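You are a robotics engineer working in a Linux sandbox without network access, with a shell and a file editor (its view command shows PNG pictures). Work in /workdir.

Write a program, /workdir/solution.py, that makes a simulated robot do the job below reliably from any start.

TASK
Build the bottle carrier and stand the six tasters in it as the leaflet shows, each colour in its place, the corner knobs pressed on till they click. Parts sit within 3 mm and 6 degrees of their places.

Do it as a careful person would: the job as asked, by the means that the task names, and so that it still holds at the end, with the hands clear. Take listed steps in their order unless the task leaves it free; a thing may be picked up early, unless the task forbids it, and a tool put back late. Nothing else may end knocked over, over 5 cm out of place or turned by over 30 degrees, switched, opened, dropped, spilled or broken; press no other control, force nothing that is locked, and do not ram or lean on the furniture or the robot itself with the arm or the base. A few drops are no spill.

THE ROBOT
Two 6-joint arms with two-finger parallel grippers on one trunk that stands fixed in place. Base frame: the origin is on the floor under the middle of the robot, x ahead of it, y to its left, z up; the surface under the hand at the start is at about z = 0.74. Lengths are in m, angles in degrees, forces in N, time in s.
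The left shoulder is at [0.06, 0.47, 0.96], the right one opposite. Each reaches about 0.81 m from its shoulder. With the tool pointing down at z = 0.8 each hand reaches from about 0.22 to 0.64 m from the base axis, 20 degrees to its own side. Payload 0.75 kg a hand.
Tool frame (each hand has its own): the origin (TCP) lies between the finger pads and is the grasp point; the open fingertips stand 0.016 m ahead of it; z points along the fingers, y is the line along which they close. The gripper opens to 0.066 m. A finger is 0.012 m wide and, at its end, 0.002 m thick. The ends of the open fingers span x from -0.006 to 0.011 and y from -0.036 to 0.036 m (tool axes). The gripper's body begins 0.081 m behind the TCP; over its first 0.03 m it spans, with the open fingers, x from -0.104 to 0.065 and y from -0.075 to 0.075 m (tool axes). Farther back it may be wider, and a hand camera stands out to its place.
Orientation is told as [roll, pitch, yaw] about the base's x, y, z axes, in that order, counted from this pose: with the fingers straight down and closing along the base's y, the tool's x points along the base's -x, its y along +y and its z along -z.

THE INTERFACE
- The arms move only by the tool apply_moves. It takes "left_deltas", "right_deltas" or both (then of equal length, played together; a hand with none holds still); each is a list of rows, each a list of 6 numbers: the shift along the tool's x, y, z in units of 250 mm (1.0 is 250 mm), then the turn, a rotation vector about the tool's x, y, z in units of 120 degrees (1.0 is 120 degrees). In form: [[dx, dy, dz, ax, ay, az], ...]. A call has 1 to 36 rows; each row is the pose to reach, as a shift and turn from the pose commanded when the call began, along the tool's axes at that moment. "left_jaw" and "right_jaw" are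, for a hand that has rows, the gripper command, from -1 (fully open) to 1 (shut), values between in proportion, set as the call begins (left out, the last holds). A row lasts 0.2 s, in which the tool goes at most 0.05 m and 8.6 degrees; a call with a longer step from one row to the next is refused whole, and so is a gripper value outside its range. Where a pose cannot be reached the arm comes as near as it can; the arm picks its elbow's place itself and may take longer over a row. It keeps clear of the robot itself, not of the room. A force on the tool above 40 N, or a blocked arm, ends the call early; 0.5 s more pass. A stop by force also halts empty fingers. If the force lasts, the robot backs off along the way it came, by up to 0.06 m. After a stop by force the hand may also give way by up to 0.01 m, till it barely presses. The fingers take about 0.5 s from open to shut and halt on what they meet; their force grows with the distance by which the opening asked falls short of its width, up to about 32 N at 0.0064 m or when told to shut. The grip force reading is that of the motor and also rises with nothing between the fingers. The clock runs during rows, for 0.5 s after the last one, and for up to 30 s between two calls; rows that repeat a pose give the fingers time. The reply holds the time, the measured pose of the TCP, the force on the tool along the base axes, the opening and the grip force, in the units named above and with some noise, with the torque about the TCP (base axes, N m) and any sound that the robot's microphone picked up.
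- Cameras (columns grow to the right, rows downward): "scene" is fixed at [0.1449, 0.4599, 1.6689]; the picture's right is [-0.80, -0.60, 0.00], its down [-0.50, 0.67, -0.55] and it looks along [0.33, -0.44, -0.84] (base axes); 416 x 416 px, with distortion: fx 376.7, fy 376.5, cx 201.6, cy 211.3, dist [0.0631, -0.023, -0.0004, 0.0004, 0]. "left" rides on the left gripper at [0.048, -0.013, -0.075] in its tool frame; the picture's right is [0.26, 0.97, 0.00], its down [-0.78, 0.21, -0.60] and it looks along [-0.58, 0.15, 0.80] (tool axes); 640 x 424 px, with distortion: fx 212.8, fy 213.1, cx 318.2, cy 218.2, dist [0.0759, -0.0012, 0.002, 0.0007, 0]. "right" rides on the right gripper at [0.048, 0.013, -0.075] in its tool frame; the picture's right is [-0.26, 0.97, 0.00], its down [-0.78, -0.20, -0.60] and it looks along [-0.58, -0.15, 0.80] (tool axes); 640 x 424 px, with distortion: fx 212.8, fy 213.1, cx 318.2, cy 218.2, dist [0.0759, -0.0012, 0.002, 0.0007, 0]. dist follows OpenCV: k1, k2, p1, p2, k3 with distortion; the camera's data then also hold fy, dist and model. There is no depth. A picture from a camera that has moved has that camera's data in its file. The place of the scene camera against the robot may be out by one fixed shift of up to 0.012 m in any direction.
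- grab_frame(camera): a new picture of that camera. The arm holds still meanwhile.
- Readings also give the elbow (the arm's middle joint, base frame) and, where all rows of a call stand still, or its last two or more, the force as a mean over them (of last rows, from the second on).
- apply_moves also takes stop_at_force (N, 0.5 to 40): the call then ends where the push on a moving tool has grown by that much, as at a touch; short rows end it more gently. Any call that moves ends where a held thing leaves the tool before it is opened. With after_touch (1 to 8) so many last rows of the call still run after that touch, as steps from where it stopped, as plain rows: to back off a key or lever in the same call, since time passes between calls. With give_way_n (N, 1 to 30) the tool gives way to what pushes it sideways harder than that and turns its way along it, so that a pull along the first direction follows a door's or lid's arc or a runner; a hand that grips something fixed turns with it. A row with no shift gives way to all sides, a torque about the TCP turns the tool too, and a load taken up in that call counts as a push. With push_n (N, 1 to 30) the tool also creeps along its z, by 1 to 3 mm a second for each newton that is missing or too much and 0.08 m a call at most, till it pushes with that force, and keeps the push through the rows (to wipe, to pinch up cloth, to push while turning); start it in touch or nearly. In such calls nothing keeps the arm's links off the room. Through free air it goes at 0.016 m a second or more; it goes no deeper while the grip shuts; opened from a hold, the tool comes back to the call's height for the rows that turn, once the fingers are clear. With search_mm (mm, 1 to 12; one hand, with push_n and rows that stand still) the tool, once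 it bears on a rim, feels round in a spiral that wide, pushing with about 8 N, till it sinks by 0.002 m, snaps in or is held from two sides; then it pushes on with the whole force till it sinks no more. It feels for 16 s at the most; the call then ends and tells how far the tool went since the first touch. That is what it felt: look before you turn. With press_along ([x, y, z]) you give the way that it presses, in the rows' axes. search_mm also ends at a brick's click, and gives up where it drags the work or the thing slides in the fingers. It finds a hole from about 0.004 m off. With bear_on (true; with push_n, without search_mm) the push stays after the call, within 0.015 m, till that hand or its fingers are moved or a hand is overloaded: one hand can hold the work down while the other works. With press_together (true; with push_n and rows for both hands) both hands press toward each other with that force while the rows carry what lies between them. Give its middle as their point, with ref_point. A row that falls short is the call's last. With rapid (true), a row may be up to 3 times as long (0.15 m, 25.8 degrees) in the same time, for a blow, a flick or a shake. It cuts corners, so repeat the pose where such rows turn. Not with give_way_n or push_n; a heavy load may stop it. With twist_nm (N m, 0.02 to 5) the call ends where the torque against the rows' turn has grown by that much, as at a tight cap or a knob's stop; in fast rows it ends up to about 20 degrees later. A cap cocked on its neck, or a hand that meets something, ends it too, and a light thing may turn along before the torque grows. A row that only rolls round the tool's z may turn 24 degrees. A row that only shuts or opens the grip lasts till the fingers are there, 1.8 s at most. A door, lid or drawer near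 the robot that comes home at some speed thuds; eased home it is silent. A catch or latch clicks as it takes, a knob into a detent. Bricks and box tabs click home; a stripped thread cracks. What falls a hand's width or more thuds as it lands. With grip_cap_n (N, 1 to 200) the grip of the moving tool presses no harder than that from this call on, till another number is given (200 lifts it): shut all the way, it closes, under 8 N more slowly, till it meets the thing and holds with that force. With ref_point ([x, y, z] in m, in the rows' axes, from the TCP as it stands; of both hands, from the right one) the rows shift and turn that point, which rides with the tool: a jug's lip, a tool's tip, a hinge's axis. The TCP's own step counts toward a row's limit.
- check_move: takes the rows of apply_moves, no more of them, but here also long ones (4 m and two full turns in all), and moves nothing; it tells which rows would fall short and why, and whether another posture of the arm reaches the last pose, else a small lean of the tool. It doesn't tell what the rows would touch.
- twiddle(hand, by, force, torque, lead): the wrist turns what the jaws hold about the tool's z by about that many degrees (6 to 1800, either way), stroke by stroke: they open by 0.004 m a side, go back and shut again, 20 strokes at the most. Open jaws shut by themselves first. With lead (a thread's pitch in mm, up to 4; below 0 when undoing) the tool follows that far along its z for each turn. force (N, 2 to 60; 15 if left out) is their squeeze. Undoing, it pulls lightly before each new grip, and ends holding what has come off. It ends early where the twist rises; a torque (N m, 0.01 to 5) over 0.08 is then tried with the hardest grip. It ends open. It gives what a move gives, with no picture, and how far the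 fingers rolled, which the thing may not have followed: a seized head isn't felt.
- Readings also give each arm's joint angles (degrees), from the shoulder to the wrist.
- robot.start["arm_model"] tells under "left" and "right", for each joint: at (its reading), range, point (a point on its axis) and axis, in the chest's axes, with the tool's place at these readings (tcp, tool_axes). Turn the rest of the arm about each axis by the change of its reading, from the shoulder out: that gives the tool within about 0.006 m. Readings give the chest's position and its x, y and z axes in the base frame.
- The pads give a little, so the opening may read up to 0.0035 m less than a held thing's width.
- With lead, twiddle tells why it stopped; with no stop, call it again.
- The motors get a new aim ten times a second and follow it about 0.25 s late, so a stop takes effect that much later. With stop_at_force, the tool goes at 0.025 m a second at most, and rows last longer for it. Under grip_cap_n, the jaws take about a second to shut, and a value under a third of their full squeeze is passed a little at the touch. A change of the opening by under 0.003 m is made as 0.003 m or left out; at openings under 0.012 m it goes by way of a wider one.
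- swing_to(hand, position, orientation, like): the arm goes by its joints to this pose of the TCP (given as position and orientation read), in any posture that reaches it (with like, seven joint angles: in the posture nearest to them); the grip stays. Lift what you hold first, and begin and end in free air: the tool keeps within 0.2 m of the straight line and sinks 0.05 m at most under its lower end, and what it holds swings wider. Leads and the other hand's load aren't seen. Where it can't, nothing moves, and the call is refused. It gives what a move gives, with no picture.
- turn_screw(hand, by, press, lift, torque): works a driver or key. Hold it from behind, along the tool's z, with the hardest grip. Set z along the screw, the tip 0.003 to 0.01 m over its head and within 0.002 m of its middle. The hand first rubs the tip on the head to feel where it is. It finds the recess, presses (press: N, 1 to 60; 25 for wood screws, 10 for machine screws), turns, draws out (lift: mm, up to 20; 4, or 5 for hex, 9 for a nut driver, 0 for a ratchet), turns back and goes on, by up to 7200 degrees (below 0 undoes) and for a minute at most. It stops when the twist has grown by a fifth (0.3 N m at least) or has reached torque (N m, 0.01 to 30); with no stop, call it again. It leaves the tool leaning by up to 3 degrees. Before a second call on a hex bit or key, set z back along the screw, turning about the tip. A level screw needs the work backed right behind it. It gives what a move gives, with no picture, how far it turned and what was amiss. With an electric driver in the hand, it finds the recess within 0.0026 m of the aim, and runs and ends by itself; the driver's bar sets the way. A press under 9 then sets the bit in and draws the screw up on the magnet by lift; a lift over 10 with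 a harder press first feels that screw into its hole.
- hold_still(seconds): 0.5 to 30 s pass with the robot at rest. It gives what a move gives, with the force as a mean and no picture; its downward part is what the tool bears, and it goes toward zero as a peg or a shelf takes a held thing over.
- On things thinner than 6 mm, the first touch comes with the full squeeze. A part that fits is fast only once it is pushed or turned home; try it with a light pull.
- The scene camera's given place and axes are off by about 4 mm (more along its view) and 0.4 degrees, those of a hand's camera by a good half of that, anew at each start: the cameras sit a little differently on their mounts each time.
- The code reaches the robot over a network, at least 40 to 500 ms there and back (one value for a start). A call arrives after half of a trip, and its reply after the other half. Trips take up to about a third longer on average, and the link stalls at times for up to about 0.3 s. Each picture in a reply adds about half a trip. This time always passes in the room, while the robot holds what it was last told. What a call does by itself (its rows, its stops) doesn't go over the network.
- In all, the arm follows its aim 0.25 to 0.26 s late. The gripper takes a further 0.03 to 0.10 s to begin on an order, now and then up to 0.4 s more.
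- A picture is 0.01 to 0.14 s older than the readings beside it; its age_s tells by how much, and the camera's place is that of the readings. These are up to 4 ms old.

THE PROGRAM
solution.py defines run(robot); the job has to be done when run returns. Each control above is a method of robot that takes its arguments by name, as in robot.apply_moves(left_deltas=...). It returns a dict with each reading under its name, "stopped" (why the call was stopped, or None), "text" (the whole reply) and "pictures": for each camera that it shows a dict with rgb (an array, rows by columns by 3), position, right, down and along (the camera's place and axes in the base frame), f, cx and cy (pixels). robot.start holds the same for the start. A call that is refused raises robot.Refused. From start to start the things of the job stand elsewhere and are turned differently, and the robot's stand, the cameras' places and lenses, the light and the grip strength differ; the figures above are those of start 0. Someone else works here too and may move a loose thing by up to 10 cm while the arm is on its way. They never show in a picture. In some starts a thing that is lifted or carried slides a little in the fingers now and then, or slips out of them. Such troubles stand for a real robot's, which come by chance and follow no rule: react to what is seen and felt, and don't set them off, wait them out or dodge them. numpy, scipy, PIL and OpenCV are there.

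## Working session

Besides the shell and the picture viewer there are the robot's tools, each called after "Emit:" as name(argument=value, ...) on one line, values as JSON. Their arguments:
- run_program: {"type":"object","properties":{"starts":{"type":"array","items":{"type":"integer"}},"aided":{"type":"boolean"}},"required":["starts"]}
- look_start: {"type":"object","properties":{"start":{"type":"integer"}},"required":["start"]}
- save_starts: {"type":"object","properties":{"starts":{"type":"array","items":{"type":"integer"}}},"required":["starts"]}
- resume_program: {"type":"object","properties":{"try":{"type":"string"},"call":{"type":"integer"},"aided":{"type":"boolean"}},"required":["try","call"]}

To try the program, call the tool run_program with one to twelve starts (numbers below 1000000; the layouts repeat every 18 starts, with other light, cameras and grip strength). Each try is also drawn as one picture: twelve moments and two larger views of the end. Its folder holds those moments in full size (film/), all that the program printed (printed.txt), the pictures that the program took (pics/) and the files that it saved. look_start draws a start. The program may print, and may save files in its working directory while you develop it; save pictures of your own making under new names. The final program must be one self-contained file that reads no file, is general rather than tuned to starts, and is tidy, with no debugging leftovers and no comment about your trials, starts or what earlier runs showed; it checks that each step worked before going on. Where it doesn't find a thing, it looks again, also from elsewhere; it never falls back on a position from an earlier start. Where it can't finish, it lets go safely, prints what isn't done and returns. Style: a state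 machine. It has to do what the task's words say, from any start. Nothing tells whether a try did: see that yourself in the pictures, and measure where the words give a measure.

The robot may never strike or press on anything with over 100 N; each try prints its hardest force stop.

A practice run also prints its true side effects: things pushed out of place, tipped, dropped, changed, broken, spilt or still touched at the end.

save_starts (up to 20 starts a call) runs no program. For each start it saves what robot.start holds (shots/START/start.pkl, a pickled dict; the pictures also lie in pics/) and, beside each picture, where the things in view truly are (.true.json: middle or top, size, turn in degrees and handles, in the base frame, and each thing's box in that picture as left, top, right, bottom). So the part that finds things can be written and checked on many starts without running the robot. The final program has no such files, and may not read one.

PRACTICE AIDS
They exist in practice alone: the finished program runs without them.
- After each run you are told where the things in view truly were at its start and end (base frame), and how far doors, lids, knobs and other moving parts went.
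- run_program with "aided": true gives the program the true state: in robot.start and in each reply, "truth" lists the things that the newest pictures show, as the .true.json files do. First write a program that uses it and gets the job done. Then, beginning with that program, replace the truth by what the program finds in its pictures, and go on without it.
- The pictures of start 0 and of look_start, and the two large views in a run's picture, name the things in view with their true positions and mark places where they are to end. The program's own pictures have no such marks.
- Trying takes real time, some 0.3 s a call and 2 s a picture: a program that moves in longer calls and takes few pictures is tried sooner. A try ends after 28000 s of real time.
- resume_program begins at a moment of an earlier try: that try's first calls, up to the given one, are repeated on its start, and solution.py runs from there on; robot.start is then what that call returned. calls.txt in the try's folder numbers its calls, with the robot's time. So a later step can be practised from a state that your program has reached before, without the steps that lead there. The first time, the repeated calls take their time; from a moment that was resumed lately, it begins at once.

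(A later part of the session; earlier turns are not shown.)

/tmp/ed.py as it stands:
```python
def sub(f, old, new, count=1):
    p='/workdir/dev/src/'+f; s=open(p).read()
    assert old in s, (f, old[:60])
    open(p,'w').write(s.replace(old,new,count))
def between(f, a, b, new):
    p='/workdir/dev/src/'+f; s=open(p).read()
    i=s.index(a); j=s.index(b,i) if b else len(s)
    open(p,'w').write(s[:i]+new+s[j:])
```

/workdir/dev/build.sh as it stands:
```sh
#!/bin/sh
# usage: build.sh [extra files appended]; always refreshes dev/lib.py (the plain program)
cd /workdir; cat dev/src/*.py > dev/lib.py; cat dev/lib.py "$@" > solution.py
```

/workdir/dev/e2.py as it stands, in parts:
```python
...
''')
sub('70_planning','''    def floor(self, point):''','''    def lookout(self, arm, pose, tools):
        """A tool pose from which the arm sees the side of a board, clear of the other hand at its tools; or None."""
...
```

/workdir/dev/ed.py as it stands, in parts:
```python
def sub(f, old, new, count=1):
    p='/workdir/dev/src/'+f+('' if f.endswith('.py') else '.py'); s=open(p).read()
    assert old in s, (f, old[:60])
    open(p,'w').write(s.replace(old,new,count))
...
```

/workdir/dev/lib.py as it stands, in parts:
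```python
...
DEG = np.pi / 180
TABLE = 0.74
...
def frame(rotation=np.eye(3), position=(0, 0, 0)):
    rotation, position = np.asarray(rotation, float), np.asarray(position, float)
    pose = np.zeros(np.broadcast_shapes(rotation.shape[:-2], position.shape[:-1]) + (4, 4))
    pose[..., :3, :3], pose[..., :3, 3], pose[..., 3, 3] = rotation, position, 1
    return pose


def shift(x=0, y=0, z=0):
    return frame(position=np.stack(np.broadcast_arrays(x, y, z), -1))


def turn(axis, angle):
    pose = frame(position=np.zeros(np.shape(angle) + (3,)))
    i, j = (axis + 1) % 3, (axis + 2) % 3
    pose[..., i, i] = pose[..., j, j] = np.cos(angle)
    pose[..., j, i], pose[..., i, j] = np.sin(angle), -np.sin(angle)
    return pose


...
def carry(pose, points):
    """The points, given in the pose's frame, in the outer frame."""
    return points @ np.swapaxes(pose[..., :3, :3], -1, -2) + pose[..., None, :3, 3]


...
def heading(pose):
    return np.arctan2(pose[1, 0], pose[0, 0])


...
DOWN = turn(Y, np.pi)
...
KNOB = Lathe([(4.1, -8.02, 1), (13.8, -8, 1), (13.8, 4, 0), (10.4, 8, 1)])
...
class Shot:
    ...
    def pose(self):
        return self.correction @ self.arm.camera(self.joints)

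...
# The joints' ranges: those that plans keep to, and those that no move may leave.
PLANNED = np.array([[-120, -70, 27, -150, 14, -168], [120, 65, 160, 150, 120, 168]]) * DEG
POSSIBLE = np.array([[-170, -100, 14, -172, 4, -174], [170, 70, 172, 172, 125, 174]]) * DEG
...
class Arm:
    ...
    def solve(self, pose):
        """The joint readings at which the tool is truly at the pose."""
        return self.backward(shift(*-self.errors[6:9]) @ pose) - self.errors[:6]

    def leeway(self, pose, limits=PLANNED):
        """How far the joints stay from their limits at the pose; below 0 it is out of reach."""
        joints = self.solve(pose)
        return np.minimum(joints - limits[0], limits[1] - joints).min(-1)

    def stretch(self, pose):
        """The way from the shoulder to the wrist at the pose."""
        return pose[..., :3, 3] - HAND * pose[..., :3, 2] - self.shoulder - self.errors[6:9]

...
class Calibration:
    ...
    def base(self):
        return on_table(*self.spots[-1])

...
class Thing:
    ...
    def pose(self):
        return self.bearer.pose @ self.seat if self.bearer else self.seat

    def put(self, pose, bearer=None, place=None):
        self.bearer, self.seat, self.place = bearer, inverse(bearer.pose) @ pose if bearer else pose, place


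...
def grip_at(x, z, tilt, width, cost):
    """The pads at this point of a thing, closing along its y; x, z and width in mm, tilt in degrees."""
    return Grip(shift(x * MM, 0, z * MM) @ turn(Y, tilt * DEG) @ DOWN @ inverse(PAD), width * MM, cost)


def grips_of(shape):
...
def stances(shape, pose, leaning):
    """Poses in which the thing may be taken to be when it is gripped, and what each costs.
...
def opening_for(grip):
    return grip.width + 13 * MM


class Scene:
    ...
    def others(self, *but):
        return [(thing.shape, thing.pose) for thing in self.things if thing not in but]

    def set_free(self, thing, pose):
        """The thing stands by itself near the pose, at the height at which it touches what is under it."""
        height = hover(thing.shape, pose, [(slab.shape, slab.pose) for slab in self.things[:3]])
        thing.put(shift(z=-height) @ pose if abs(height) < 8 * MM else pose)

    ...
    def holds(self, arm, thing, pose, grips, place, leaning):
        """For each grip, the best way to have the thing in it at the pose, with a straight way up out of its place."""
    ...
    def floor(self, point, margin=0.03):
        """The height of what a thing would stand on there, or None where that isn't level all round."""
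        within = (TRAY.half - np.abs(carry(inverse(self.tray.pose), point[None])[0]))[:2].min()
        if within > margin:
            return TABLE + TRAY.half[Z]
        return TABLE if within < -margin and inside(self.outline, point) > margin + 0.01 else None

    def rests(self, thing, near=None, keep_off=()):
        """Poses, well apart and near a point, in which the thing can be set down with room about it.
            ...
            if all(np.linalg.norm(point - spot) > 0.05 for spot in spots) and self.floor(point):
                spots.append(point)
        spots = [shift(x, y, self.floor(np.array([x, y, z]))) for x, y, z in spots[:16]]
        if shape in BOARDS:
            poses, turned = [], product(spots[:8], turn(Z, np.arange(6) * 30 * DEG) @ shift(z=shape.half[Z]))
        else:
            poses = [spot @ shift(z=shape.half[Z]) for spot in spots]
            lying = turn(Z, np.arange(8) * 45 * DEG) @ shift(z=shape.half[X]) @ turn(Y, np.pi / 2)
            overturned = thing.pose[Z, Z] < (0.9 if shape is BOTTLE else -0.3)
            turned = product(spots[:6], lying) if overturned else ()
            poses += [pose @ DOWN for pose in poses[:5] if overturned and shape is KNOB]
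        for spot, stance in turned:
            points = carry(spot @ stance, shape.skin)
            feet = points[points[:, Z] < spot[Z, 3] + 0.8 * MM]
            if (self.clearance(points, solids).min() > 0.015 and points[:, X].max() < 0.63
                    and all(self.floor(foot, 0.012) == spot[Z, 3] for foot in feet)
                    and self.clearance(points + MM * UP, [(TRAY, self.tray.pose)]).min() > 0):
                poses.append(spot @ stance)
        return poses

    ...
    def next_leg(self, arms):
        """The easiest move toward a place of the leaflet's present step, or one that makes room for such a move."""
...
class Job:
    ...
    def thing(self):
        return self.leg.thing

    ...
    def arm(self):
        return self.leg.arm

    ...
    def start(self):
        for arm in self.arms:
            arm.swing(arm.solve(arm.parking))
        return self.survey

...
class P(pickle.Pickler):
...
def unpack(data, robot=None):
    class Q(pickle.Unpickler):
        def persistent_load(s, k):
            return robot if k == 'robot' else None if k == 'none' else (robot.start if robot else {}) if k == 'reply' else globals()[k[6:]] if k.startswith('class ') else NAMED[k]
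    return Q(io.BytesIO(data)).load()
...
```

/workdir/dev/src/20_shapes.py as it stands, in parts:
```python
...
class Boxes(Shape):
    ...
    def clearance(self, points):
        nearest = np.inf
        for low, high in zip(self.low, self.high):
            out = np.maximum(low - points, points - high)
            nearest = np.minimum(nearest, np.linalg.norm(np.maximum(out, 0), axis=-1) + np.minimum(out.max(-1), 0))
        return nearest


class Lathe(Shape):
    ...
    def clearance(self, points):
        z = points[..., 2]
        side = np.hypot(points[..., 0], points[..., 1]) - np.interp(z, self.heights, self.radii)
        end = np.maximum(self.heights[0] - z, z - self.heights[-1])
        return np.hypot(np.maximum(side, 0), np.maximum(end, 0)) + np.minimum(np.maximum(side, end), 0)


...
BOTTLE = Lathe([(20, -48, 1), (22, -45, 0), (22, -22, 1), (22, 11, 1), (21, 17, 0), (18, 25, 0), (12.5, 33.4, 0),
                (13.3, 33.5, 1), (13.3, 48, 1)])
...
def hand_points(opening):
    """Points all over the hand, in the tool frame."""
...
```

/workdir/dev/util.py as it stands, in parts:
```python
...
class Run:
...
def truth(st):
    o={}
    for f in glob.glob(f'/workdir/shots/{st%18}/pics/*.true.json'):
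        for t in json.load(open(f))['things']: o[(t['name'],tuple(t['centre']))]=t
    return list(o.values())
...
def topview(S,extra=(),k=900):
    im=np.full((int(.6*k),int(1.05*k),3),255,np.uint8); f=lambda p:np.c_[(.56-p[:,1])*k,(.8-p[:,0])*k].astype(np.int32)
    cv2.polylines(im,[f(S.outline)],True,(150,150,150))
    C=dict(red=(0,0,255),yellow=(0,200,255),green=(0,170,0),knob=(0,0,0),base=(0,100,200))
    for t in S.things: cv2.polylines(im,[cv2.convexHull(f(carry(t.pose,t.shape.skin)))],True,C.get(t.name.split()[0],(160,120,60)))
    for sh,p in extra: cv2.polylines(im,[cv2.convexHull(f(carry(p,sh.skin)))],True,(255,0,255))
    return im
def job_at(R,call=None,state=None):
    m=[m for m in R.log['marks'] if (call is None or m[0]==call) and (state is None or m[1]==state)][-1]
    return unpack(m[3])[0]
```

```bash
cd /workdir/dev; ./build.sh; cat hook.py >> lib.py; cat > t_tmp.py <<'E'
from util import *
R=Run(40,48,final=False)
J=job_at(R,917,'choose'); S=J.scene
for t in S.things: t.placings=0
for a in J.arms: a.drift=np.zeros(3)
K=[t for t in S.loose if t.shape is KNOB][0]; print([ (t.name,t.pose[:3,3].round(3)) for t in S.loose]); print('base',S.base.pose[:3,3],heading(S.base.pose)/DEG,'tray',S.tray.pose[:3,3])
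S.set_free(K,frame(position=K.pose[:3,3])@DOWN); print(K.pose)
G=grips_of(KNOB); T=list(range(-120,121,8))+[*range(124,148,4),*range(-124,-148,-4)]
for a in J.arms:
    H=S.holds(a,K,K.pose,G,None,False); print(a.side,[(t,round(h.cost,1)) for t,h in zip(T,H) if np.isfinite(h.cost)])
rs=S.rests(K); print(len(rs))
for r in rs[16:]:
    H=S.holds(J.right,K,r,G,None,True); print(r[:3,3].round(3),round(np.degrees(np.arccos(r[2,2]))),[t for t,h in zip(T,H) if np.isfinite(h.cost)])
cv2.imwrite('/workdir/v/a.png',topview(S))
E
OMP_NUM_THREADS=1 python t_tmp.py
```

```text
[('green bottle', array([ 0.49, -0.21,  0.8 ])), ('green bottle', array([ 0.72, -0.3 ,  0.79])), ('red bottle', array([ 0.41, -0.1 ,  0.79])), ('red bottle', array([ 0.39, -0.18,  0.79])), ('yellow bottle', array([ 0.4 , -0.32,  0.79])), ('yellow bottle', array([ 0.53, -0.3 ,  0.8 ])), ('knob', array([ 0.65, -0.04,  0.75]))]
base [0.43 0.12 0.74] -89.34562854475169 tray [ 0.56 -0.21  0.74]
[[-1.    0.    0.    0.65]
 [ 0.    1.    0.   -0.03]
 [-0.    0.   -1.    0.75]
 [ 0.    0.    0.    1.  ]]
left []
right []
69
[ 0.51 -0.05  0.75] 180 [-120, -112, 104, 112, 120, 124, 128, 132, 136, 140, 144, -124, -128, -132, -136, -140, -144]
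[ 0.55 -0.12  0.76] 180 [112, 120, 124, 128, 132, 136, 140, 144, -124, -128, -132, -136, -140, -144]
[ 0.56 -0.05  0.75] 180 [104, 112, 120, 124, 128, 132, 136, 140, 144]
[ 0.4  -0.02  0.75] 180 [96, 104, 124, 128, 136, 140, 144, -140, -144]
[ 0.49 -0.12  0.76] 180 [136, 140, 144, -132, -136, -140, -144]
[ 0.51 -0.05  0.75] 90 [-104, -96, 88, 96]
[ 0.51 -0.05  0.75] 90 [-112, -104]
[ 0.51 -0.05  0.75] 90 [-120, -112, -104, 96, -124, -128, -132, -136, -140]
[ 0.51 -0.05  0.75] 90 [-112, 104, 112]
[ 0.51 -0.05  0.75] 90 [-88, -72, 80, 88]
[ 0.51 -0.05  0.75] 90 [72, 80]
[ 0.51 -0.05  0.75] 90 [-80, 40, 48, 56, 64, 72, 80]
[ 0.51 -0.05  0.75] 90 [-80, -72, 64, 72]
[ 0.55 -0.12  0.76] 90 [-120, -112, -104, -96, -88, 88, -124, -128]
[ 0.55 -0.12  0.76] 90 [-112, -104, -96, 96]
[ 0.55 -0.12  0.76] 90 [-120, -112, -104, -96, -88, -80, 80, 88, 96, 104]
[ 0.55 -0.12  0.76] 90 [-88, -80, -72, -64, 56, 64, 72, 80, 88]
[ 0.55 -0.12  0.76] 90 [-96, 56, 64, 72, 80, 88]
[ 0.55 -0.12  0.76] 90 [-88, 72, 80, 88]
[ 0.55 -0.12  0.76] 90 [-96, -88, -80, -72, 64, 72, 80, 88, 96]
[ 0.55 -0.12  0.76] 90 [-120, -112, -104, -96, 96, 104, 112, 120, -124, -128]
[ 0.56 -0.05  0.75] 90 [-120, -112, -124, -128, -132, -136]
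[ 0.56 -0.05  0.75] 90 [-120, -112, 112, 120, 124, -124, -128, -132]
[ 0.56 -0.05  0.75] 90 [-120, -112, 112, 120, 124, 128, -124, -128, -132, -136, -140]
[ 0.56 -0.05  0.75] 90 []
[ 0.56 -0.05  0.75] 90 [40, 48, 56, 64, 72]
[ 0.56 -0.05  0.75] 90 [-72, -64, -56, 48, 56, 64, 72]
[ 0.56 -0.05  0.75] 90 [-72, -64, -56, 40, 48, 56, 64, 72]
[ 0.56 -0.05  0.75] 90 []
[ 0.4  -0.02  0.75] 90 [124, 128, -128, -132, -136, -140, -144]
[ 0.4  -0.02  0.75] 90 []
[ 0.4  -0.02  0.75] 90 [-96, 88, 96]
[ 0.4  -0.02  0.75] 90 [88]
[ 0.4  -0.02  0.75] 90 [-56, 40, 48]
[ 0.4  -0.02  0.75] 90 []
[ 0.4  -0.02  0.75] 90 [-88, -80, 88]
[ 0.4  -0.02  0.75] 90 [-96, 80]
[ 0.49 -0.12  0.76] 90 [-96, -88, 88, 96, 104]
[ 0.49 -0.12  0.76] 90 [-88, -80, 88]
[ 0.49 -0.12  0.76] 90 [-104, -96, -88, -80, 88, 96]
[ 0.49 -0.12  0.76] 90 [-96, -88, -80, 80, 88, 96]
[ 0.49 -0.12  0.76] 90 [-96, -88, -80, 88, 96]
[ 0.49 -0.12  0.76] 90 [88, 96]
[ 0.49 -0.12  0.76] 90 [-96, -88, -80, 80, 88, 96]
[ 0.49 -0.12  0.76] 90 [-104, -96, -88, 80, 88, 96, 104]
[ 0.46 -0.02  0.75] 90 [-88]
[ 0.46 -0.02  0.75] 90 [-104, -96]
[ 0.46 -0.02  0.75] 90 [-112, -96, 88, 96, 104]
[ 0.46 -0.02  0.75] 90 []
[ 0.46 -0.02  0.75] 90 [96]
[ 0.46 -0.02  0.75] 90 [80]
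[ 0.46 -0.02  0.75] 90 [-88, -80, 72, 80, 88]
[ 0.46 -0.02  0.75] 90 []
```

```bash
cd /workdir/dev; cat ../runs/040_start48/printed.txt | tail -20; cat > t_tmp.py <<'E'
from util import *
R=Run(40,48,final=False)
J=job_at(R,917,'choose'); S=J.scene
K=[t for t in S.loose if t.shape is KNOB][0]
S.set_free(K,frame(position=K.pose[:3,3])@DOWN); print(K.pose[:3,3]*1000)
a=J.right
poses,_=stances(KNOB,K.pose,False)
far=carry(K.pose,KNOB.skin)[:,X].max()
for tilt in (112,120,124,128,132,136,140,144,-112,-120,-124,-128,-132,-136,-140,-144):
  for z in (-2.5,):
    g=grip_at(0,z,tilt,28,0); tools=poses@g.hold
    lw=np.minimum(a.leeway(tools),a.leeway(shift(z=.015)@tools)); k=lw.argmax()
    hand=hand_points(opening_for(g)); P=carry(tools[k],hand); h=P[:,Z]-TABLE
    print(tilt,z,'leeway',(lw[k]/DEG).round(1),(lw>0).sum(),'stretch',np.linalg.norm(a.stretch(tools[k])).round(3),'table',(h.min()*1e3).round(1),hand[h.argmin()]*1e3,'leaf',((max(.63,far+.015)+.55*h-P[:,X]).min()*1e3).round(1),'solids',(S.clearance(P,S.others(K)).min()*1e3).round(1))
a=J.left
for tilt in (112,120,124,128,132,136,140,144,-112,-120,-124,-128,-132,-136,-140,-144):
    g=grip_at(0,-2.5,tilt,28,0); tools=poses@g.hold
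    lw=np.minimum(a.leeway(tools),a.leeway(shift(z=.015)@tools)); k=lw.argmax()
    hand=hand_points(opening_for(g)); P=carry(tools[k],hand); h=P[:,Z]-TABLE
    print('L',tilt,z,'leeway',(lw[k]/DEG).round(1),(lw>0).sum(),'stretch',np.linalg.norm(a.stretch(tools[k])).round(3),'table',(h.min()*1e3).round(1))
cv2.imwrite('/workdir/v/a.png',topview(S))
E
OMP_NUM_THREADS=1 python t_tmp.py
```

```text
take_stock: the tray doesn't show
take_stock: the tray doesn't show
take_stock: the tray doesn't show
choose: there is no way to bring a knob to its place
choose: there is no way to bring a knob to its place
choose: there is no way to bring a knob to its place
[647.17 -34.66 748.  ]
112 -2.5 leeway -2.6 0 stretch 0.549 table -16.0 [ 64. -38. -68.] leaf 11.8 solids -12.7
120 -2.5 leeway -4.7 0 stretch 0.571 table -2.7 [ 64. -38. -68.] leaf 21.4 solids 0.1
124 -2.5 leeway -4.8 0 stretch 0.576 table 3.2 [  8.7  -21.07  15.5 ] leaf 21.2 solids -4.9
128 -2.5 leeway -2.2 0 stretch 0.569 table 3.0 [  8.7  -21.07  15.5 ] leaf 12.6 solids 1.6
132 -2.5 leeway -2.7 0 stretch 0.576 table 2.9 [  8.7  -21.07  15.5 ] leaf 16.0 solids 8.4
136 -2.5 leeway -4.6 0 stretch 0.585 table 2.8 [  8.7  -21.07  15.5 ] leaf 15.8 solids 13.7
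140 -2.5 leeway -7.7 0 stretch 0.595 table 2.7 [  8.7  -21.07  15.5 ] leaf 15.7 solids 15.7
144 -2.5 leeway -16.4 0 stretch 0.842 table 2.7 [  8.7  -21.07  15.5 ] leaf -53.5 solids 27.2
-112 -2.5 leeway -3.2 0 stretch 0.548 table -72.3 [-125.  -29.  -90.] leaf 12.0 solids -15.4
-120 -2.5 leeway -4.8 0 stretch 0.554 table -52.0 [-125.  -29.  -90.] leaf 12.3 solids -2.5
-124 -2.5 leeway -4.7 0 stretch 0.573 table -41.3 [-125.  -29.  -90.] leaf 21.1 solids -2.8
-128 -2.5 leeway -3.6 0 stretch 0.565 table -30.4 [-125.  -29.  -90.] leaf 12.6 solids -7.1
-132 -2.5 leeway -2.0 0 stretch 0.571 table -19.3 [-125.  -29.  -90.] leaf 15.8 solids -0.3
-136 -2.5 leeway -3.4 0 stretch 0.58 table -8.1 [-125.  -29.  -90.] leaf 15.6 solids -2.9
-140 -2.5 leeway -5.6 0 stretch 0.589 table 3.2 [-125.  -29.  -90.] leaf 15.5 solids -4.1
-144 -2.5 leeway -9.8 0 stretch 0.6 table 3.2 [  0.8  -21.07  15.5 ] leaf 15.3 solids 5.5
L 112 -2.5 leeway -21.4 0 stretch 0.945 table -16.0
L 120 -2.5 leeway -19.8 0 stretch 0.939 table -2.7
L 124 -2.5 leeway -19.1 0 stretch 0.943 table 3.2
L 128 -2.5 leeway -18.4 0 stretch 0.938 table 3.0
L 132 -2.5 leeway -17.7 0 stretch 0.936 table 2.9
L 136 -2.5 leeway -17.1 0 stretch 0.925 table 2.8
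L 140 -2.5 leeway -16.6 0 stretch 0.913 table 2.7
L 144 -2.5 leeway -16.0 0 stretch 0.901 table 2.7
L -112 -2.5 leeway -20.8 0 stretch 0.603 table -72.3
L -120 -2.5 leeway -20.2 0 stretch 0.944 table -52.0
L -124 -2.5 leeway -19.4 0 stretch 0.953 table -41.3
L -128 -2.5 leeway -18.7 0 stretch 0.95 table -30.4
L -132 -2.5 leeway -18.1 0 stretch 0.942 table -19.3
L -136 -2.5 leeway -17.5 0 stretch 0.931 table -8.1
L -140 -2.5 leeway -16.9 0 stretch 0.92 table 3.2
L -144 -2.5 leeway -16.3 0 stretch 0.908 table 3.2
```

View /workdir/v/a.png

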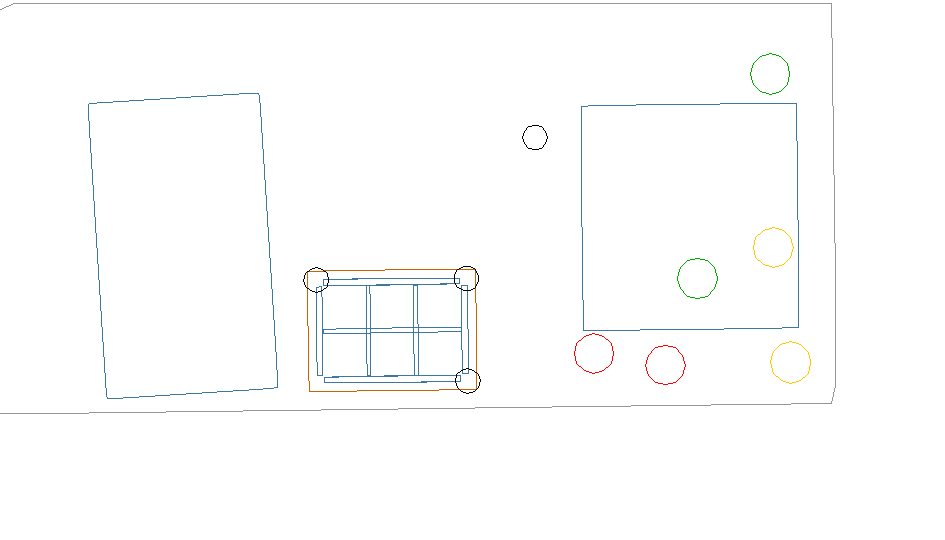

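```bash
cd /workdir/dev; cat > t_tmp2.py <<'E'
from util import *
R=Run(40,48,final=False)
J=job_at(R,917,'choose'); S=J.scene
K=[t for t in S.loose if t.shape is KNOB][0]
S.set_free(K,frame(position=K.pose[:3,3])@DOWN)
a=J.right; print(a.errors[:6]/DEG,a.errors[6:9]*1e3)
far=carry(K.pose,KNOB.skin)[:,X].max()
for tilt in (124,128,132,136,140):
  for yaw in range(-15,91,15):
    g=grip_at(0,-2.5,tilt,28,0); t=frame(position=K.pose[:3,3])@turn(Z,yaw*DEG)@turn(Y,np.pi)@g.hold
    hand=hand_points(opening_for(g)); P=carry(t,hand); h=P[:,Z]-TABLE
    print(tilt,yaw,(a.solve(t)/DEG).round(0),np.linalg.norm(a.stretch(t)).round(3),'leaf',((max(.63,far+.015)+.55*h-P[:,X]).min()*1e3).round(1),'solids',(S.clearance(P,S.others(K)).min()*1e3).round(1))
E
OMP_NUM_THREADS=1 python t_tmp2.py
```

```text
[-0.22 -0.01  0.36  2.67  1.07 -0.49] [9.74 0.56 2.2 ]
124 -15 [ 49.  87.  11. -59.  63.  83.] 0.639 leaf 21.2 solids 2.4
124 0 [ 47.  81.  23. -60.  45.  78.] 0.602 leaf 26.8 solids 12.6
124 15 [ 44.  70.  47. -71.  24.  83.] 0.576 leaf 21.2 solids -4.9
124 30 [ 39.  66.  55. -74.   7.  76.] 0.561 leaf 16.4 solids -4.9
124 45 [ 35.  66.  55.  69.   8. -77.] 0.562 leaf 12.4 solids -4.8
124 60 [ 30.  70.  47.  65.  25. -82.] 0.577 leaf 9.4 solids -4.9
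124 75 [ 27.  84.  18.  53.  48. -75.] 0.605 leaf -15.7 solids -4.9
124 90 [ 25.  87.  11.  54.  64. -82.] 0.642 leaf -39.9 solids -4.8
128 -15 [ 49.  86.  11. -54.  64.  79.] 0.641 leaf 21.0 solids 13.8
128 0 [ 47.  86.  11. -49.  51.  67.] 0.607 leaf 26.6 solids 14.6
128 15 [ 43.  70.  44. -56.  26.  69.] 0.581 leaf 21.0 solids 1.7
128 30 [ 39.  67.  52. -39.  11.  42.] 0.568 leaf 16.2 solids 1.6
128 45 [ 35.  67.  51.  37.  12. -45.] 0.569 leaf 12.6 solids 1.6
128 60 [ 31.  71.  43.  51.  28. -69.] 0.583 leaf 9.5 solids 1.6
128 75 [ 28.  86.  11.  44.  51. -67.] 0.609 leaf -12.9 solids 1.6
128 90 [ 26.  86.  11.  49.  65. -79.] 0.644 leaf -36.7 solids 1.5
132 -15 [ 48.  85.  11. -49.  65.  76.] 0.644 leaf 20.8 solids 25.1
132 0 [ 46.  85.  11. -44.  53.  62.] 0.612 leaf 26.4 solids 16.8
132 15 [ 43.  72.  39. -44.  30.  56.] 0.588 leaf 20.8 solids 8.5
132 30 [ 39.  68.  47. -24.  17.  27.] 0.576 leaf 16.0 solids 8.4
132 45 [ 35.  68.  47.  21.  18. -29.] 0.577 leaf 12.4 solids 8.4
132 60 [ 31.  72.  37.  39.  32. -56.] 0.59 leaf 9.7 solids 8.4
132 75 [ 28.  85.  11.  39.  53. -62.] 0.614 leaf -10.2 solids 8.4
132 90 [ 26.  85.  11.  44.  66. -76.] 0.647 leaf -33.6 solids 8.3
136 -15 [ 47.  84.  11. -44.  66.  73.] 0.648 leaf 20.6 solids 25.9
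136 0 [ 45.  84.  11. -39.  55.  58.] 0.618 leaf 26.3 solids 18.7
136 15 [ 42.  74.  31. -34.  37.  46.] 0.597 leaf 20.6 solids 14.9
136 30 [ 39.  70.  41. -16.  25.  19.] 0.585 leaf 15.8 solids 13.7
136 45 [ 35.  70.  41.  13.  25. -21.] 0.586 leaf 12.2 solids 13.6
136 60 [ 32.  75.  30.  29.  38. -46.] 0.598 leaf 9.9 solids 14.7
136 75 [ 29.  84.  11.  34.  56. -59.] 0.62 leaf -7.7 solids 15.1
136 90 [ 27.  84.  11.  39.  67. -73.] 0.65 leaf -30.6 solids 15.1
140 -15 [ 46.  83.  11. -40.  67.  70.] 0.652 leaf 20.5 solids 26.2
140 0 [ 44.  83.  11. -34.  58.  55.] 0.625 leaf 26.2 solids 20.2
140 15 [ 42.  81.  16. -25.  47.  37.] 0.605 leaf 20.5 solids 16.8
140 30 [ 39.  73.  33. -12.  34.  15.] 0.595 leaf 15.7 solids 15.7
140 45 [ 35.  73.  32.   8.  34. -16.] 0.596 leaf 12.1 solids 15.7
140 60 [ 32.  83.  11.  20.  50. -36.] 0.607 leaf 9.9 solids 16.9
140 75 [ 30.  83.  11.  29.  58. -55.] 0.627 leaf -5.4 solids 20.4
140 90 [ 28.  83.  11.  35.  68. -70.] 0.654 leaf -27.7 solids 21.8
```

```bash
cd /workdir/dev; python - <<'E'
from util import *
s=pickle.load(open('/workdir/shots/12/start.pkl','rb'))
for j in s['arm_model']['right']['joints'] if 'joints' in s['arm_model']['right'] else [s['arm_model']['right']]: print(j)
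for t in truth(12): print(t['name'],t['centre'],t.get('size'),t.get('turn'))
E
ls ../shots | tr '\n' ' '
```

```text
{'at': [54.35, 27.58, 0.0, 66.02, -0.02, 87.68, 53.98], 'range': [[-175.0, 175.0], [-104.0, 70.0], [0.0, 0.0], [2.0, 178.0], [-175.0, 175.0], [-105.0, 126.0], [-175.0, 175.0]], 'point': [[0.06, -0.47, -0.0481], [0.06, -0.47, 0.0], [0.06, -0.47, 0.0], [0.1717, -0.3142, 0.2383], [0.288, -0.152, 0.2258], [0.3462, -0.0709, 0.2195], [0.3449, -0.0728, 0.1148]], 'axis': [[0.0, 0.0, 1.0], [-0.8126, 0.5828, 0.0], [0.0, 0.0, 0.0], [-0.8126, 0.5828, 0.0], [0.5816, 0.811, -0.0628], [-0.8126, 0.5828, -0.0004], [-0.0127, -0.0184, -0.9998]], 'slides': [False, False, False, False, False, False, False], 'tcp': [0.3438, -0.0746, 0.0198], 'tool_axes': [[-0.9999, -0.0057, 0.012], [-0.0059, 0.9998, -0.0183], [-0.0119, -0.0184, -0.9998]]}
carrier base [0.479, 0.083, 0.782] [0.186, 0.133, 0.084] None
side slat [0.394, 0.339, 0.765] [0.151, 0.006, 0.03] None
side slat [0.43, 0.341, 0.765] [0.151, 0.006, 0.03] None
side slat [0.466, 0.343, 0.765] [0.151, 0.006, 0.03] None
side slat [0.502, 0.344, 0.765] [0.151, 0.006, 0.03] None
long divider [0.538, 0.346, 0.772] [0.153, 0.004, 0.044] None
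short divider [0.574, 0.348, 0.772] [0.1, 0.004, 0.044] None
short divider [0.61, 0.35, 0.772] [0.1, 0.004, 0.044] None
end board [0.646, 0.352, 0.78] [0.098, 0.006, 0.06] None
end board [0.682, 0.354, 0.78] [0.098, 0.006, 0.06] None
berry taster bottle [0.408, -0.107, 0.788] [0.044, 0.044, 0.096] None
ginger taster bottle [0.523, -0.307, 0.798] [0.044, 0.044, 0.096] None
lime taster bottle [0.715, -0.306, 0.788] [0.044, 0.044, 0.096] None
lime taster bottle [0.56, -0.181, 0.798] [0.044, 0.044, 0.096] None
ginger taster bottle [0.647, -0.215, 0.798] [0.044, 0.044, 0.096] None
berry taster bottle [0.394, -0.186, 0.788] [0.044, 0.044, 0.096] None
0 1 10 11 12 13 14 15 16 17 2 3 36 37 38 39 4 40 41 42 43 44 45 46 47 48 49 5 50 51 52 53 54 55 56 57 58 59 6 60 61 62 63 64 65 66 67 68 69 7 70 71 72 73 74 75 8 9 
```

```bash
cd /workdir/dev; ls -d ../runs/*start12 ../runs/*start30 ../runs/*start48 ../runs/*start66 2>/dev/null; python - <<'E'
from util import *
for n,st in ((38,30),(40,48)):
    R=Run(n,st,final=False)
    m=[m for m in R.log['marks'] if m[1] in('choose','place_base')][0]; J=unpack(m[3])[0]; S=J.scene
    print(n,st,J.right.errors[6:9]*1e3,J.left.errors[6:9]*1e3)
    for t in S.loose:
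        if t.shape in (KNOB,BOTTLE): print('  ',t.name,(t.pose[:3,3]*1e3).round(0),round(np.degrees(np.arccos(min(1,t.pose[2,2])))), round(1e3*np.hypot(*(t.pose[:3,3]-J.right.shoulder-J.right.errors[6:9])[:2])))
for st in (12,30,48,66):
    try:
        o={}
        for f in glob.glob(f'/workdir/shots/{st}/pics/*.true.json'):
            for t in json.load(open(f))['things']: o[(t['name'],tuple(t['centre']))]=t
        print(st,[(k[0][:6],k[1]) for k in o if 'base' in k[0] or 'knob' in k[0] or 'lime' in k[0]])
    except Exception as e: print(e)
E
```

```text
../runs/017_start12
../runs/019_start12
../runs/031_start12
../runs/038_start30
../runs/040_start48
38 30 [9.9  0.72 0.8 ] [-9.9  -0.72  1.02]
   green bottle [ 561. -173.  797.] 0 573
   red bottle [ 407. -100.  788.] 0 500
   yellow bottle [ 648. -206.  797.] 1 635
   green bottle [ 719. -296.  788.] 1 671
   yellow bottle [ 525. -299.  797.] 0 486
   red bottle [ 394. -180.  788.] 0 435
   knob [ 644. -138.  757.] 2 663
   knob [647. -35. 750.] 11 722
   knob [ 536. -232.  757.] 1 523
   knob [ 426. -305.  755.] 36 392
40 48 [9.74 0.54 2.14] [-9.74 -0.54  1.24]
   green bottle [ 561. -172.  797.] 0 574
   green bottle [ 717. -296.  788.] 1 670
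   red bottle [ 407. -100.  788.] 0 501
   red bottle [ 394. -179.  788.] 0 435
   yellow bottle [ 648. -205.  798.] 1 636
   yellow bottle [ 525. -299.  797.] 1 486
   knob [647. -35. 751.] 13 723
   knob [ 643. -137.  758.] 3 663
   knob [ 426. -305.  755.] 36 392
   knob [ 536. -232.  758.] 3 524
12 [('carrie', (0.479, 0.083, 0.782)), ('lime t', (0.715, -0.306, 0.788)), ('lime t', (0.56, -0.181, 0.798))]
30 []
48 [('carrie', (0.479, 0.084, 0.782)), ('lime t', (0.715, -0.306, 0.788)), ('lime t', (0.56, -0.181, 0.798))]
66 [('carrie', (0.479, 0.083, 0.782)), ('lime t', (0.715, -0.306, 0.788)), ('lime t', (0.56, -0.181, 0.798))]
```

```bash
cd /workdir/dev; python - <<'E'
from ed import *
sub('src/40_arm.py','PLANNED = np.array([[-120, -70, 27, -150, 14, -168], [120, 65, 160, 150, 120, 168]]) * DEG','PLANNED = np.array([[-120, -70, 27, -150, 11, -168], [120, 69, 160, 150, 120, 168]]) * DEG')
E
./build.sh; cat hook.py >> lib.py; cat > t_flip.py <<'E'
from util import *
R=Run(40,48,final=False)
J=job_at(R,917,'choose'); S=J.scene
for t in S.things: t.placings=0
K=[t for t in S.loose if t.shape is KNOB][0]; S.set_free(K,frame(position=K.pose[:3,3])@DOWN)
for i in range(5):
    t0=time.time(); L=S.next_leg(J.arms); tl=lambda p:round(np.degrees(np.arccos(-(p@L.grip.hold)[2,2])))
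    print(round(time.time()-t0),L.thing.name,L.arm.side,round(L.cost,1),L.start[:3,3].round(3),round(np.degrees(np.arccos(np.clip(L.start[2,2],-1,1)))),tl(L.start),(L.arm.solve(L.start@L.grip.hold)/DEG).round(),'->',L.end[:3,3].round(3),round(np.degrees(np.arccos(np.clip(L.end[2,2],-1,1)))),tl(L.end),L.place)
    if L.place: break
    L.thing.put(L.end if abs(L.end[2,2])<.5 else shift(*L.end[:2,3],S.floor(L.end[:3,3])+.008)@turn(Y,np.pi*(L.end[2,2]<0)))
E
OMP_NUM_THREADS=1 python t_flip.py; cat ed.py | head -20
```

```text
def sub(f, old, new, count=1):
    p='/workdir/dev/src/'+f+('' if f.endswith('.py') else '.py'); s=open(p).read()
    assert old in s, (f, old[:60])
    open(p,'w').write(s.replace(old,new,count))
def between(f, a, b, new):
    p='/workdir/dev/src/'+f+('' if f.endswith('.py') else '.py'); s=open(p).read()
    i=s.index(a); j=s.index(b,i) if b else len(s)
    open(p,'w').write(s[:i]+new+s[j:])Traceback (most recent call last):
  File "<stdin>", line 2, in <module>
  File "/workdir/dev/ed.py", line 2, in sub
    p='/workdir/dev/src/'+f+('' if f.endswith('.py') else '.py'); s=open(p).read()
                                                                    ~~~~^^^
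FileNotFoundError: [Errno 2] No such file or directory: '/workdir/dev/src/src/40_arm.py'
Traceback (most recent call last):
  File "/workdir/dev/t_flip.py", line 7, in <module>
    t0=time.time(); L=S.next_leg(J.arms); tl=lambda p:round(np.degrees(np.arccos(-(p@L.grip.hold)[2,2])))
                      ~~~~~~~~~~^^^^^^^^
  File "/workdir/dev/lib.py", line 1499, in next_leg
    raise Trouble(f"there is no way to bring a {self.vacant[0].name} to its place")
lib.Trouble: there is no way to bring a knob to its place
```

```bash
cd /workdir/dev; python - <<'E'
from ed import *
sub('40_arm','PLANNED = np.array([[-120, -70, 27, -150, 14, -168], [120, 65, 160, 150, 120, 168]]) * DEG','PLANNED = np.array([[-120, -70, 27, -150, 11, -168], [120, 69, 160, 150, 120, 168]]) * DEG')
E
./build.sh; cat hook.py >> lib.py; OMP_NUM_THREADS=1 python t_flip.py; cat hook.py x_all.py mk.py build.sh
```

```text
29 knob right 33.1 [ 0.65 -0.04  0.75] 180 52 [ 35.  67.  51.  37.  12. -45.] -> [ 0.56 -0.05  0.75] 90 38 None

import resource, pickle, time, traceback, base64, zlib, io, sys
np.set_printoptions(precision=2, suppress=True, linewidth=200)
LOG = {'shots': [], 'marks': [], 'fits': []}
U = np.array([1e3]*3+[57.296]*3)
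NAMED = {k: v for k, v in globals().items() if isinstance(v, (Boxes, Lathe))}
_picture = Arm.picture
def picture(self):
    s = _picture(self); s.number = len(LOG['shots'])
    LOG['shots'].append((self.side, s.joints, s.opening, self.errors.copy(), self.reply['t']))
    return s
Arm.picture = picture
class Counted:
    def __init__(s, robot, n): s.robot, s.n, s.start, s.Refused = robot, n, robot.start, robot.Refused
    def __getattr__(s, name):
        f = getattr(s.robot, name)
        def g(**k):
            s.n += 1; r = f(**k)
            if name == 'grab_frame': LOG.setdefault('truth', []).append(r.get('truth'))
            return r
        return g
class P(pickle.Pickler):
    def persistent_id(s, o):
        if isinstance(o, Counted): return 'robot'
        if isinstance(o, Shot): return 'none'
        if isinstance(o, dict) and 'pictures' in o: return 'reply'
        if isinstance(o, type) and globals().get(o.__name__) is o: return 'class ' + o.__name__
        for k, v in NAMED.items():
            if v is o: return k
def pack(o):
    b = io.BytesIO(); P(b).dump(o); return b.getvalue()
def unpack(data, robot=None):
    class Q(pickle.Unpickler):
        def persistent_load(s, k):
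            return robot if k == 'robot' else None if k == 'none' else (robot.start if robot else {}) if k == 'reply' else globals()[k[6:]] if k.startswith('class ') else NAMED[k]
    return Q(io.BytesIO(data)).load()
def dump(job=None):
    if job is not None:
        LOG['errors'] = {a.side: a.errors for a in job.arms}; LOG['spots'] = job.calibration.spots
    pickle.dump(LOG, open('log.pkl', 'wb'))
def say(*a): LOG.setdefault('said', []).append(' '.join(map(str, a)))
def traced(name, keep):
    f = globals()[name]
    def g(*a, **k):
        r = f(*a, **k); keep(r, *a, **k); return r
    globals()[name] = g
CHECKPOINT = None
def drive(robot, until=lambda job, state: False, on_trouble=None):
    if CHECKPOINT:
        data = zlib.decompress(base64.b64decode(CHECKPOINT)); R = Counted(robot, 0)
        job, name, R.n = unpack(data, R); state = getattr(job, name)
        for k, v in dict(watcher=None, pending=None, unclicked=0, vain_surveys=0).items(): job.__dict__.setdefault(k, v)
    else:
        R = Counted(robot, 0); job = Job(R); state = job.start
    try:
        while state and not until(job, state.__name__):
            LOG['marks'].append((R.n, state.__name__, len(LOG['shots']), pack((job, state.__name__, R.n))))
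            say(f'[{R.n} {state.__name__} {job.thing.name + " " + job.arm.side[0] if job.leg else ""} pic{len(LOG["shots"])}]'); LOG.setdefault('cpu', []).append((state.__name__, time.process_time(), resource.getrusage(0).ru_maxrss // 1024, time.time()))
            def traced_state(state=state):
                try: return state()
                except Trouble as e: say('TROUBLE', state.__name__, e); raise
                except Exception: say('ERROR', traceback.format_exc()[-700:]); raise
            traced_state.__name__ = state.__name__
            was = state.__name__; state = job.step(traced_state)
            if was == 'finish': break
        if state: LOG['marks'].append((R.n, state.__name__, len(LOG['shots']), pack((job, state.__name__, R.n))))
    except Exception:
        say(traceback.format_exc()); print(traceback.format_exc()[-500:])
    dump(job); open('said.txt', 'w').write('\n'.join(LOG.get('said', [])) + '\n')
    return job
def watch(name):
    f = getattr(Job, name)
    def g(job, *a):
        b0, h0, t0 = job.scene.base.pose, job.in_hand, (job.thing.pose if job.leg else None)
        try: r = f(job, *a)
        except Trouble as e: raise
        d = gap(b0, job.scene.base.pose) if name == 'find_carrier' else gap(h0, job.in_hand) if name == 'find_in_hand' else gap(t0, job.thing.pose)
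        say(' ', name, f'pic{len(LOG["shots"])-1} {r.score:.2f} {r.count}', (d * U).round(1)); return r
    setattr(Job, name, g)
for n in ('find_again',): watch(n)
def keep(name):
    f = getattr(Job, name)
    def g(job, *a):
        r = f(job, *a); LOG[name] = float(r.score); return r
    setattr(Job, name, g)
keep('find_carrier'); keep('find_in_hand')
_fit_carrier = Job.fit_carrier
def fit_carrier(job, *a, **k):
    r = _fit_carrier(job, *a, **k); LOG['side'] = (r.score, gap(job.scene.base.pose, r.pose)); return r
Job.fit_carrier = fit_carrier
traced('find_seated', lambda r, shape, seat, *a: say('  seated', f'{r.score:.2f}', (gap(seat, r.pose) * U).round(1)))
traced('find_moved', lambda r, shape, seat, *a: say('  moved', f'{r.score:.2f}', (gap(seat, r.pose) * U).round(1)))
_observe = Job.observe
def observe(job, *m):
    b0, h0, k = job.scene.base.pose, job.in_hand, len(LOG['shots'])
    r = _observe(job, *m); a = job.leg.arm
    e = gap(job.scene.base.pose @ job.goal @ shift(z=-job.thing.shape.half[Z]), a.tool() @ job.foot) * U
    job.side_score = LOG['side']; LOG.setdefault('obs', {})[k] = pack(job)
    say(f'  pic{k} n{a.robot.n}', e.round(1), f"W{LOG['side'][0]:.2f}" if job.watcher else '', f"B{LOG['find_carrier']:.2f}", (gap(b0, job.scene.base.pose) * U)[[0, 1, 5]].round(1), f"H{LOG['find_in_hand']:.2f}", (gap(h0, job.in_hand) * U)[[0, 2, 4]].round(1) if r else '', 'F', a.reply[a.side + '_wrist_force'][2], true_of(job) if LOG['truth'][-1] else '')
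    return r
Job.observe = observe

def true_of(job):
    T = LOG['truth'][-1]; T = T['things'] if isinstance(T, dict) else T
    p = (job.leg.arm.tool() @ job.in_hand if job.in_hand is not None else job.thing.pose)[:3, 3]
    t = min(T, key=lambda t: np.linalg.norm(p - t['centre']))
    return f"T dz{(t['centre'][2]-p[2])*1e3:.0f} t{t['tilt']}" if np.linalg.norm(p - t['centre']) < .02 else ''
def save_said(job): dump(job); open('said.txt', 'w').write('\n'.join(LOG.get('said', [])) + '\n')

_listen = Arm.listen
def listen(a, r):
    for l in r.get('text', '').splitlines():
        if l.startswith('heard'): say('  SOUND', l)
    return _listen(a, r)
Arm.listen = listen
_press = Arm.press
def press(a, q, f, p):
    _press(a, q, f, p); say('  press', -f[2], a.reply[a.side + '_wrist_force'], ((a.tool() @ p - a.tool(q) @ p)[:3, 3] * 1e3).round(1))
Arm.press = press
def run(robot):
    drive(robot, lambda job, state: job.troubles > 5)
# usage: mk.py file [run start call] : builds solution.py = program + hook (+ checkpoint of that run at that call) + file
import sys,pickle,glob,os,zlib,base64
open('/workdir/dev/_state.py','w').write('\n')
if len(sys.argv)>2:
    d=[d for d in glob.glob('/workdir/runs/*') if int(d.split('/')[-1][:3])==int(sys.argv[2]) and d.endswith('start'+sys.argv[3])][0]
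    m=[m for m in pickle.load(open(d+'/log.pkl','rb'))['marks'] if m[0]==int(sys.argv[4]) and (len(sys.argv)<6 or m[1]==sys.argv[5])][-1]; print(d,m[:3])
    open('/workdir/dev/_state.py','w').write('\nCHECKPOINT=%r\n'%base64.b64encode(zlib.compress(m[3])))
os.system('/workdir/dev/build.sh dev/hook.py dev/_state.py '+sys.argv[1]+'; cd /workdir; cat dev/hook.py >> dev/lib.py; python -m py_compile solution.py')
#!/bin/sh
# usage: build.sh [extra files appended]; always refreshes dev/lib.py (the plain program)
cd /workdir; cat dev/src/*.py > dev/lib.py; cat dev/lib.py "$@" > solution.pyTraceback (most recent call last):
  File "/workdir/dev/t_flip.py", line 7, in <module>
    t0=time.time(); L=S.next_leg(J.arms); tl=lambda p:round(np.degrees(np.arccos(-(p@L.grip.hold)[2,2])))
                      ~~~~~~~~~~^^^^^^^^
  File "/workdir/dev/lib.py", line 1499, in next_leg
    raise Trouble(f"there is no way to bring a {self.vacant[0].name} to its place")
lib.Trouble: there is no way to bring a knob to its place
```

```bash
cd /workdir/dev; python - <<'E'
from ed import *
sub('70_planning','''            overturned = thing.pose[Z, Z] < (0.9 if shape is BOTTLE else -0.3)
            turned = product(spots[:6], lying) if overturned else ()
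            poses += [pose @ DOWN for pose in poses[:5] if overturned and shape is KNOB]
''','''            turned = product(spots[:8], lying) if thing.pose[Z, Z] < 0.5 else ()
            poses += [pose @ DOWN for pose in poses[:5] if thing.pose[Z, Z] < -0.5]
''')
E
./build.sh; cat hook.py >> lib.py; OMP_NUM_THREADS=1 python t_flip.py
```

```text
32 knob right 31.6 [ 0.65 -0.04  0.75] 180 48 [ 39.  68.  47. -24.  17.  27.] -> [ 0.58 -0.17  0.76] 90 42 None
27 knob right 21.4 [ 0.58 -0.17  0.76] 90 28 [  21.   67.   37.   26.   78. -122.] -> [ 0.4  -0.02  0.75] 30 34 None
16 knob left 10.5 [ 0.4  -0.02  0.75] 0 40 [ -66.   64.   50.   38.   68. -103.] -> [0.38 0.21 0.82] 0 40 Place(step=7, name='knob', x=-83.5, y=-57, z=68.5, yaw=0)
```

```bash
cd /workdir; python dev/mk.py dev/x_all.py; rm -rf /tmp/src_041; cp -r dev/src /tmp/src_041
```

```text
(no output)
```

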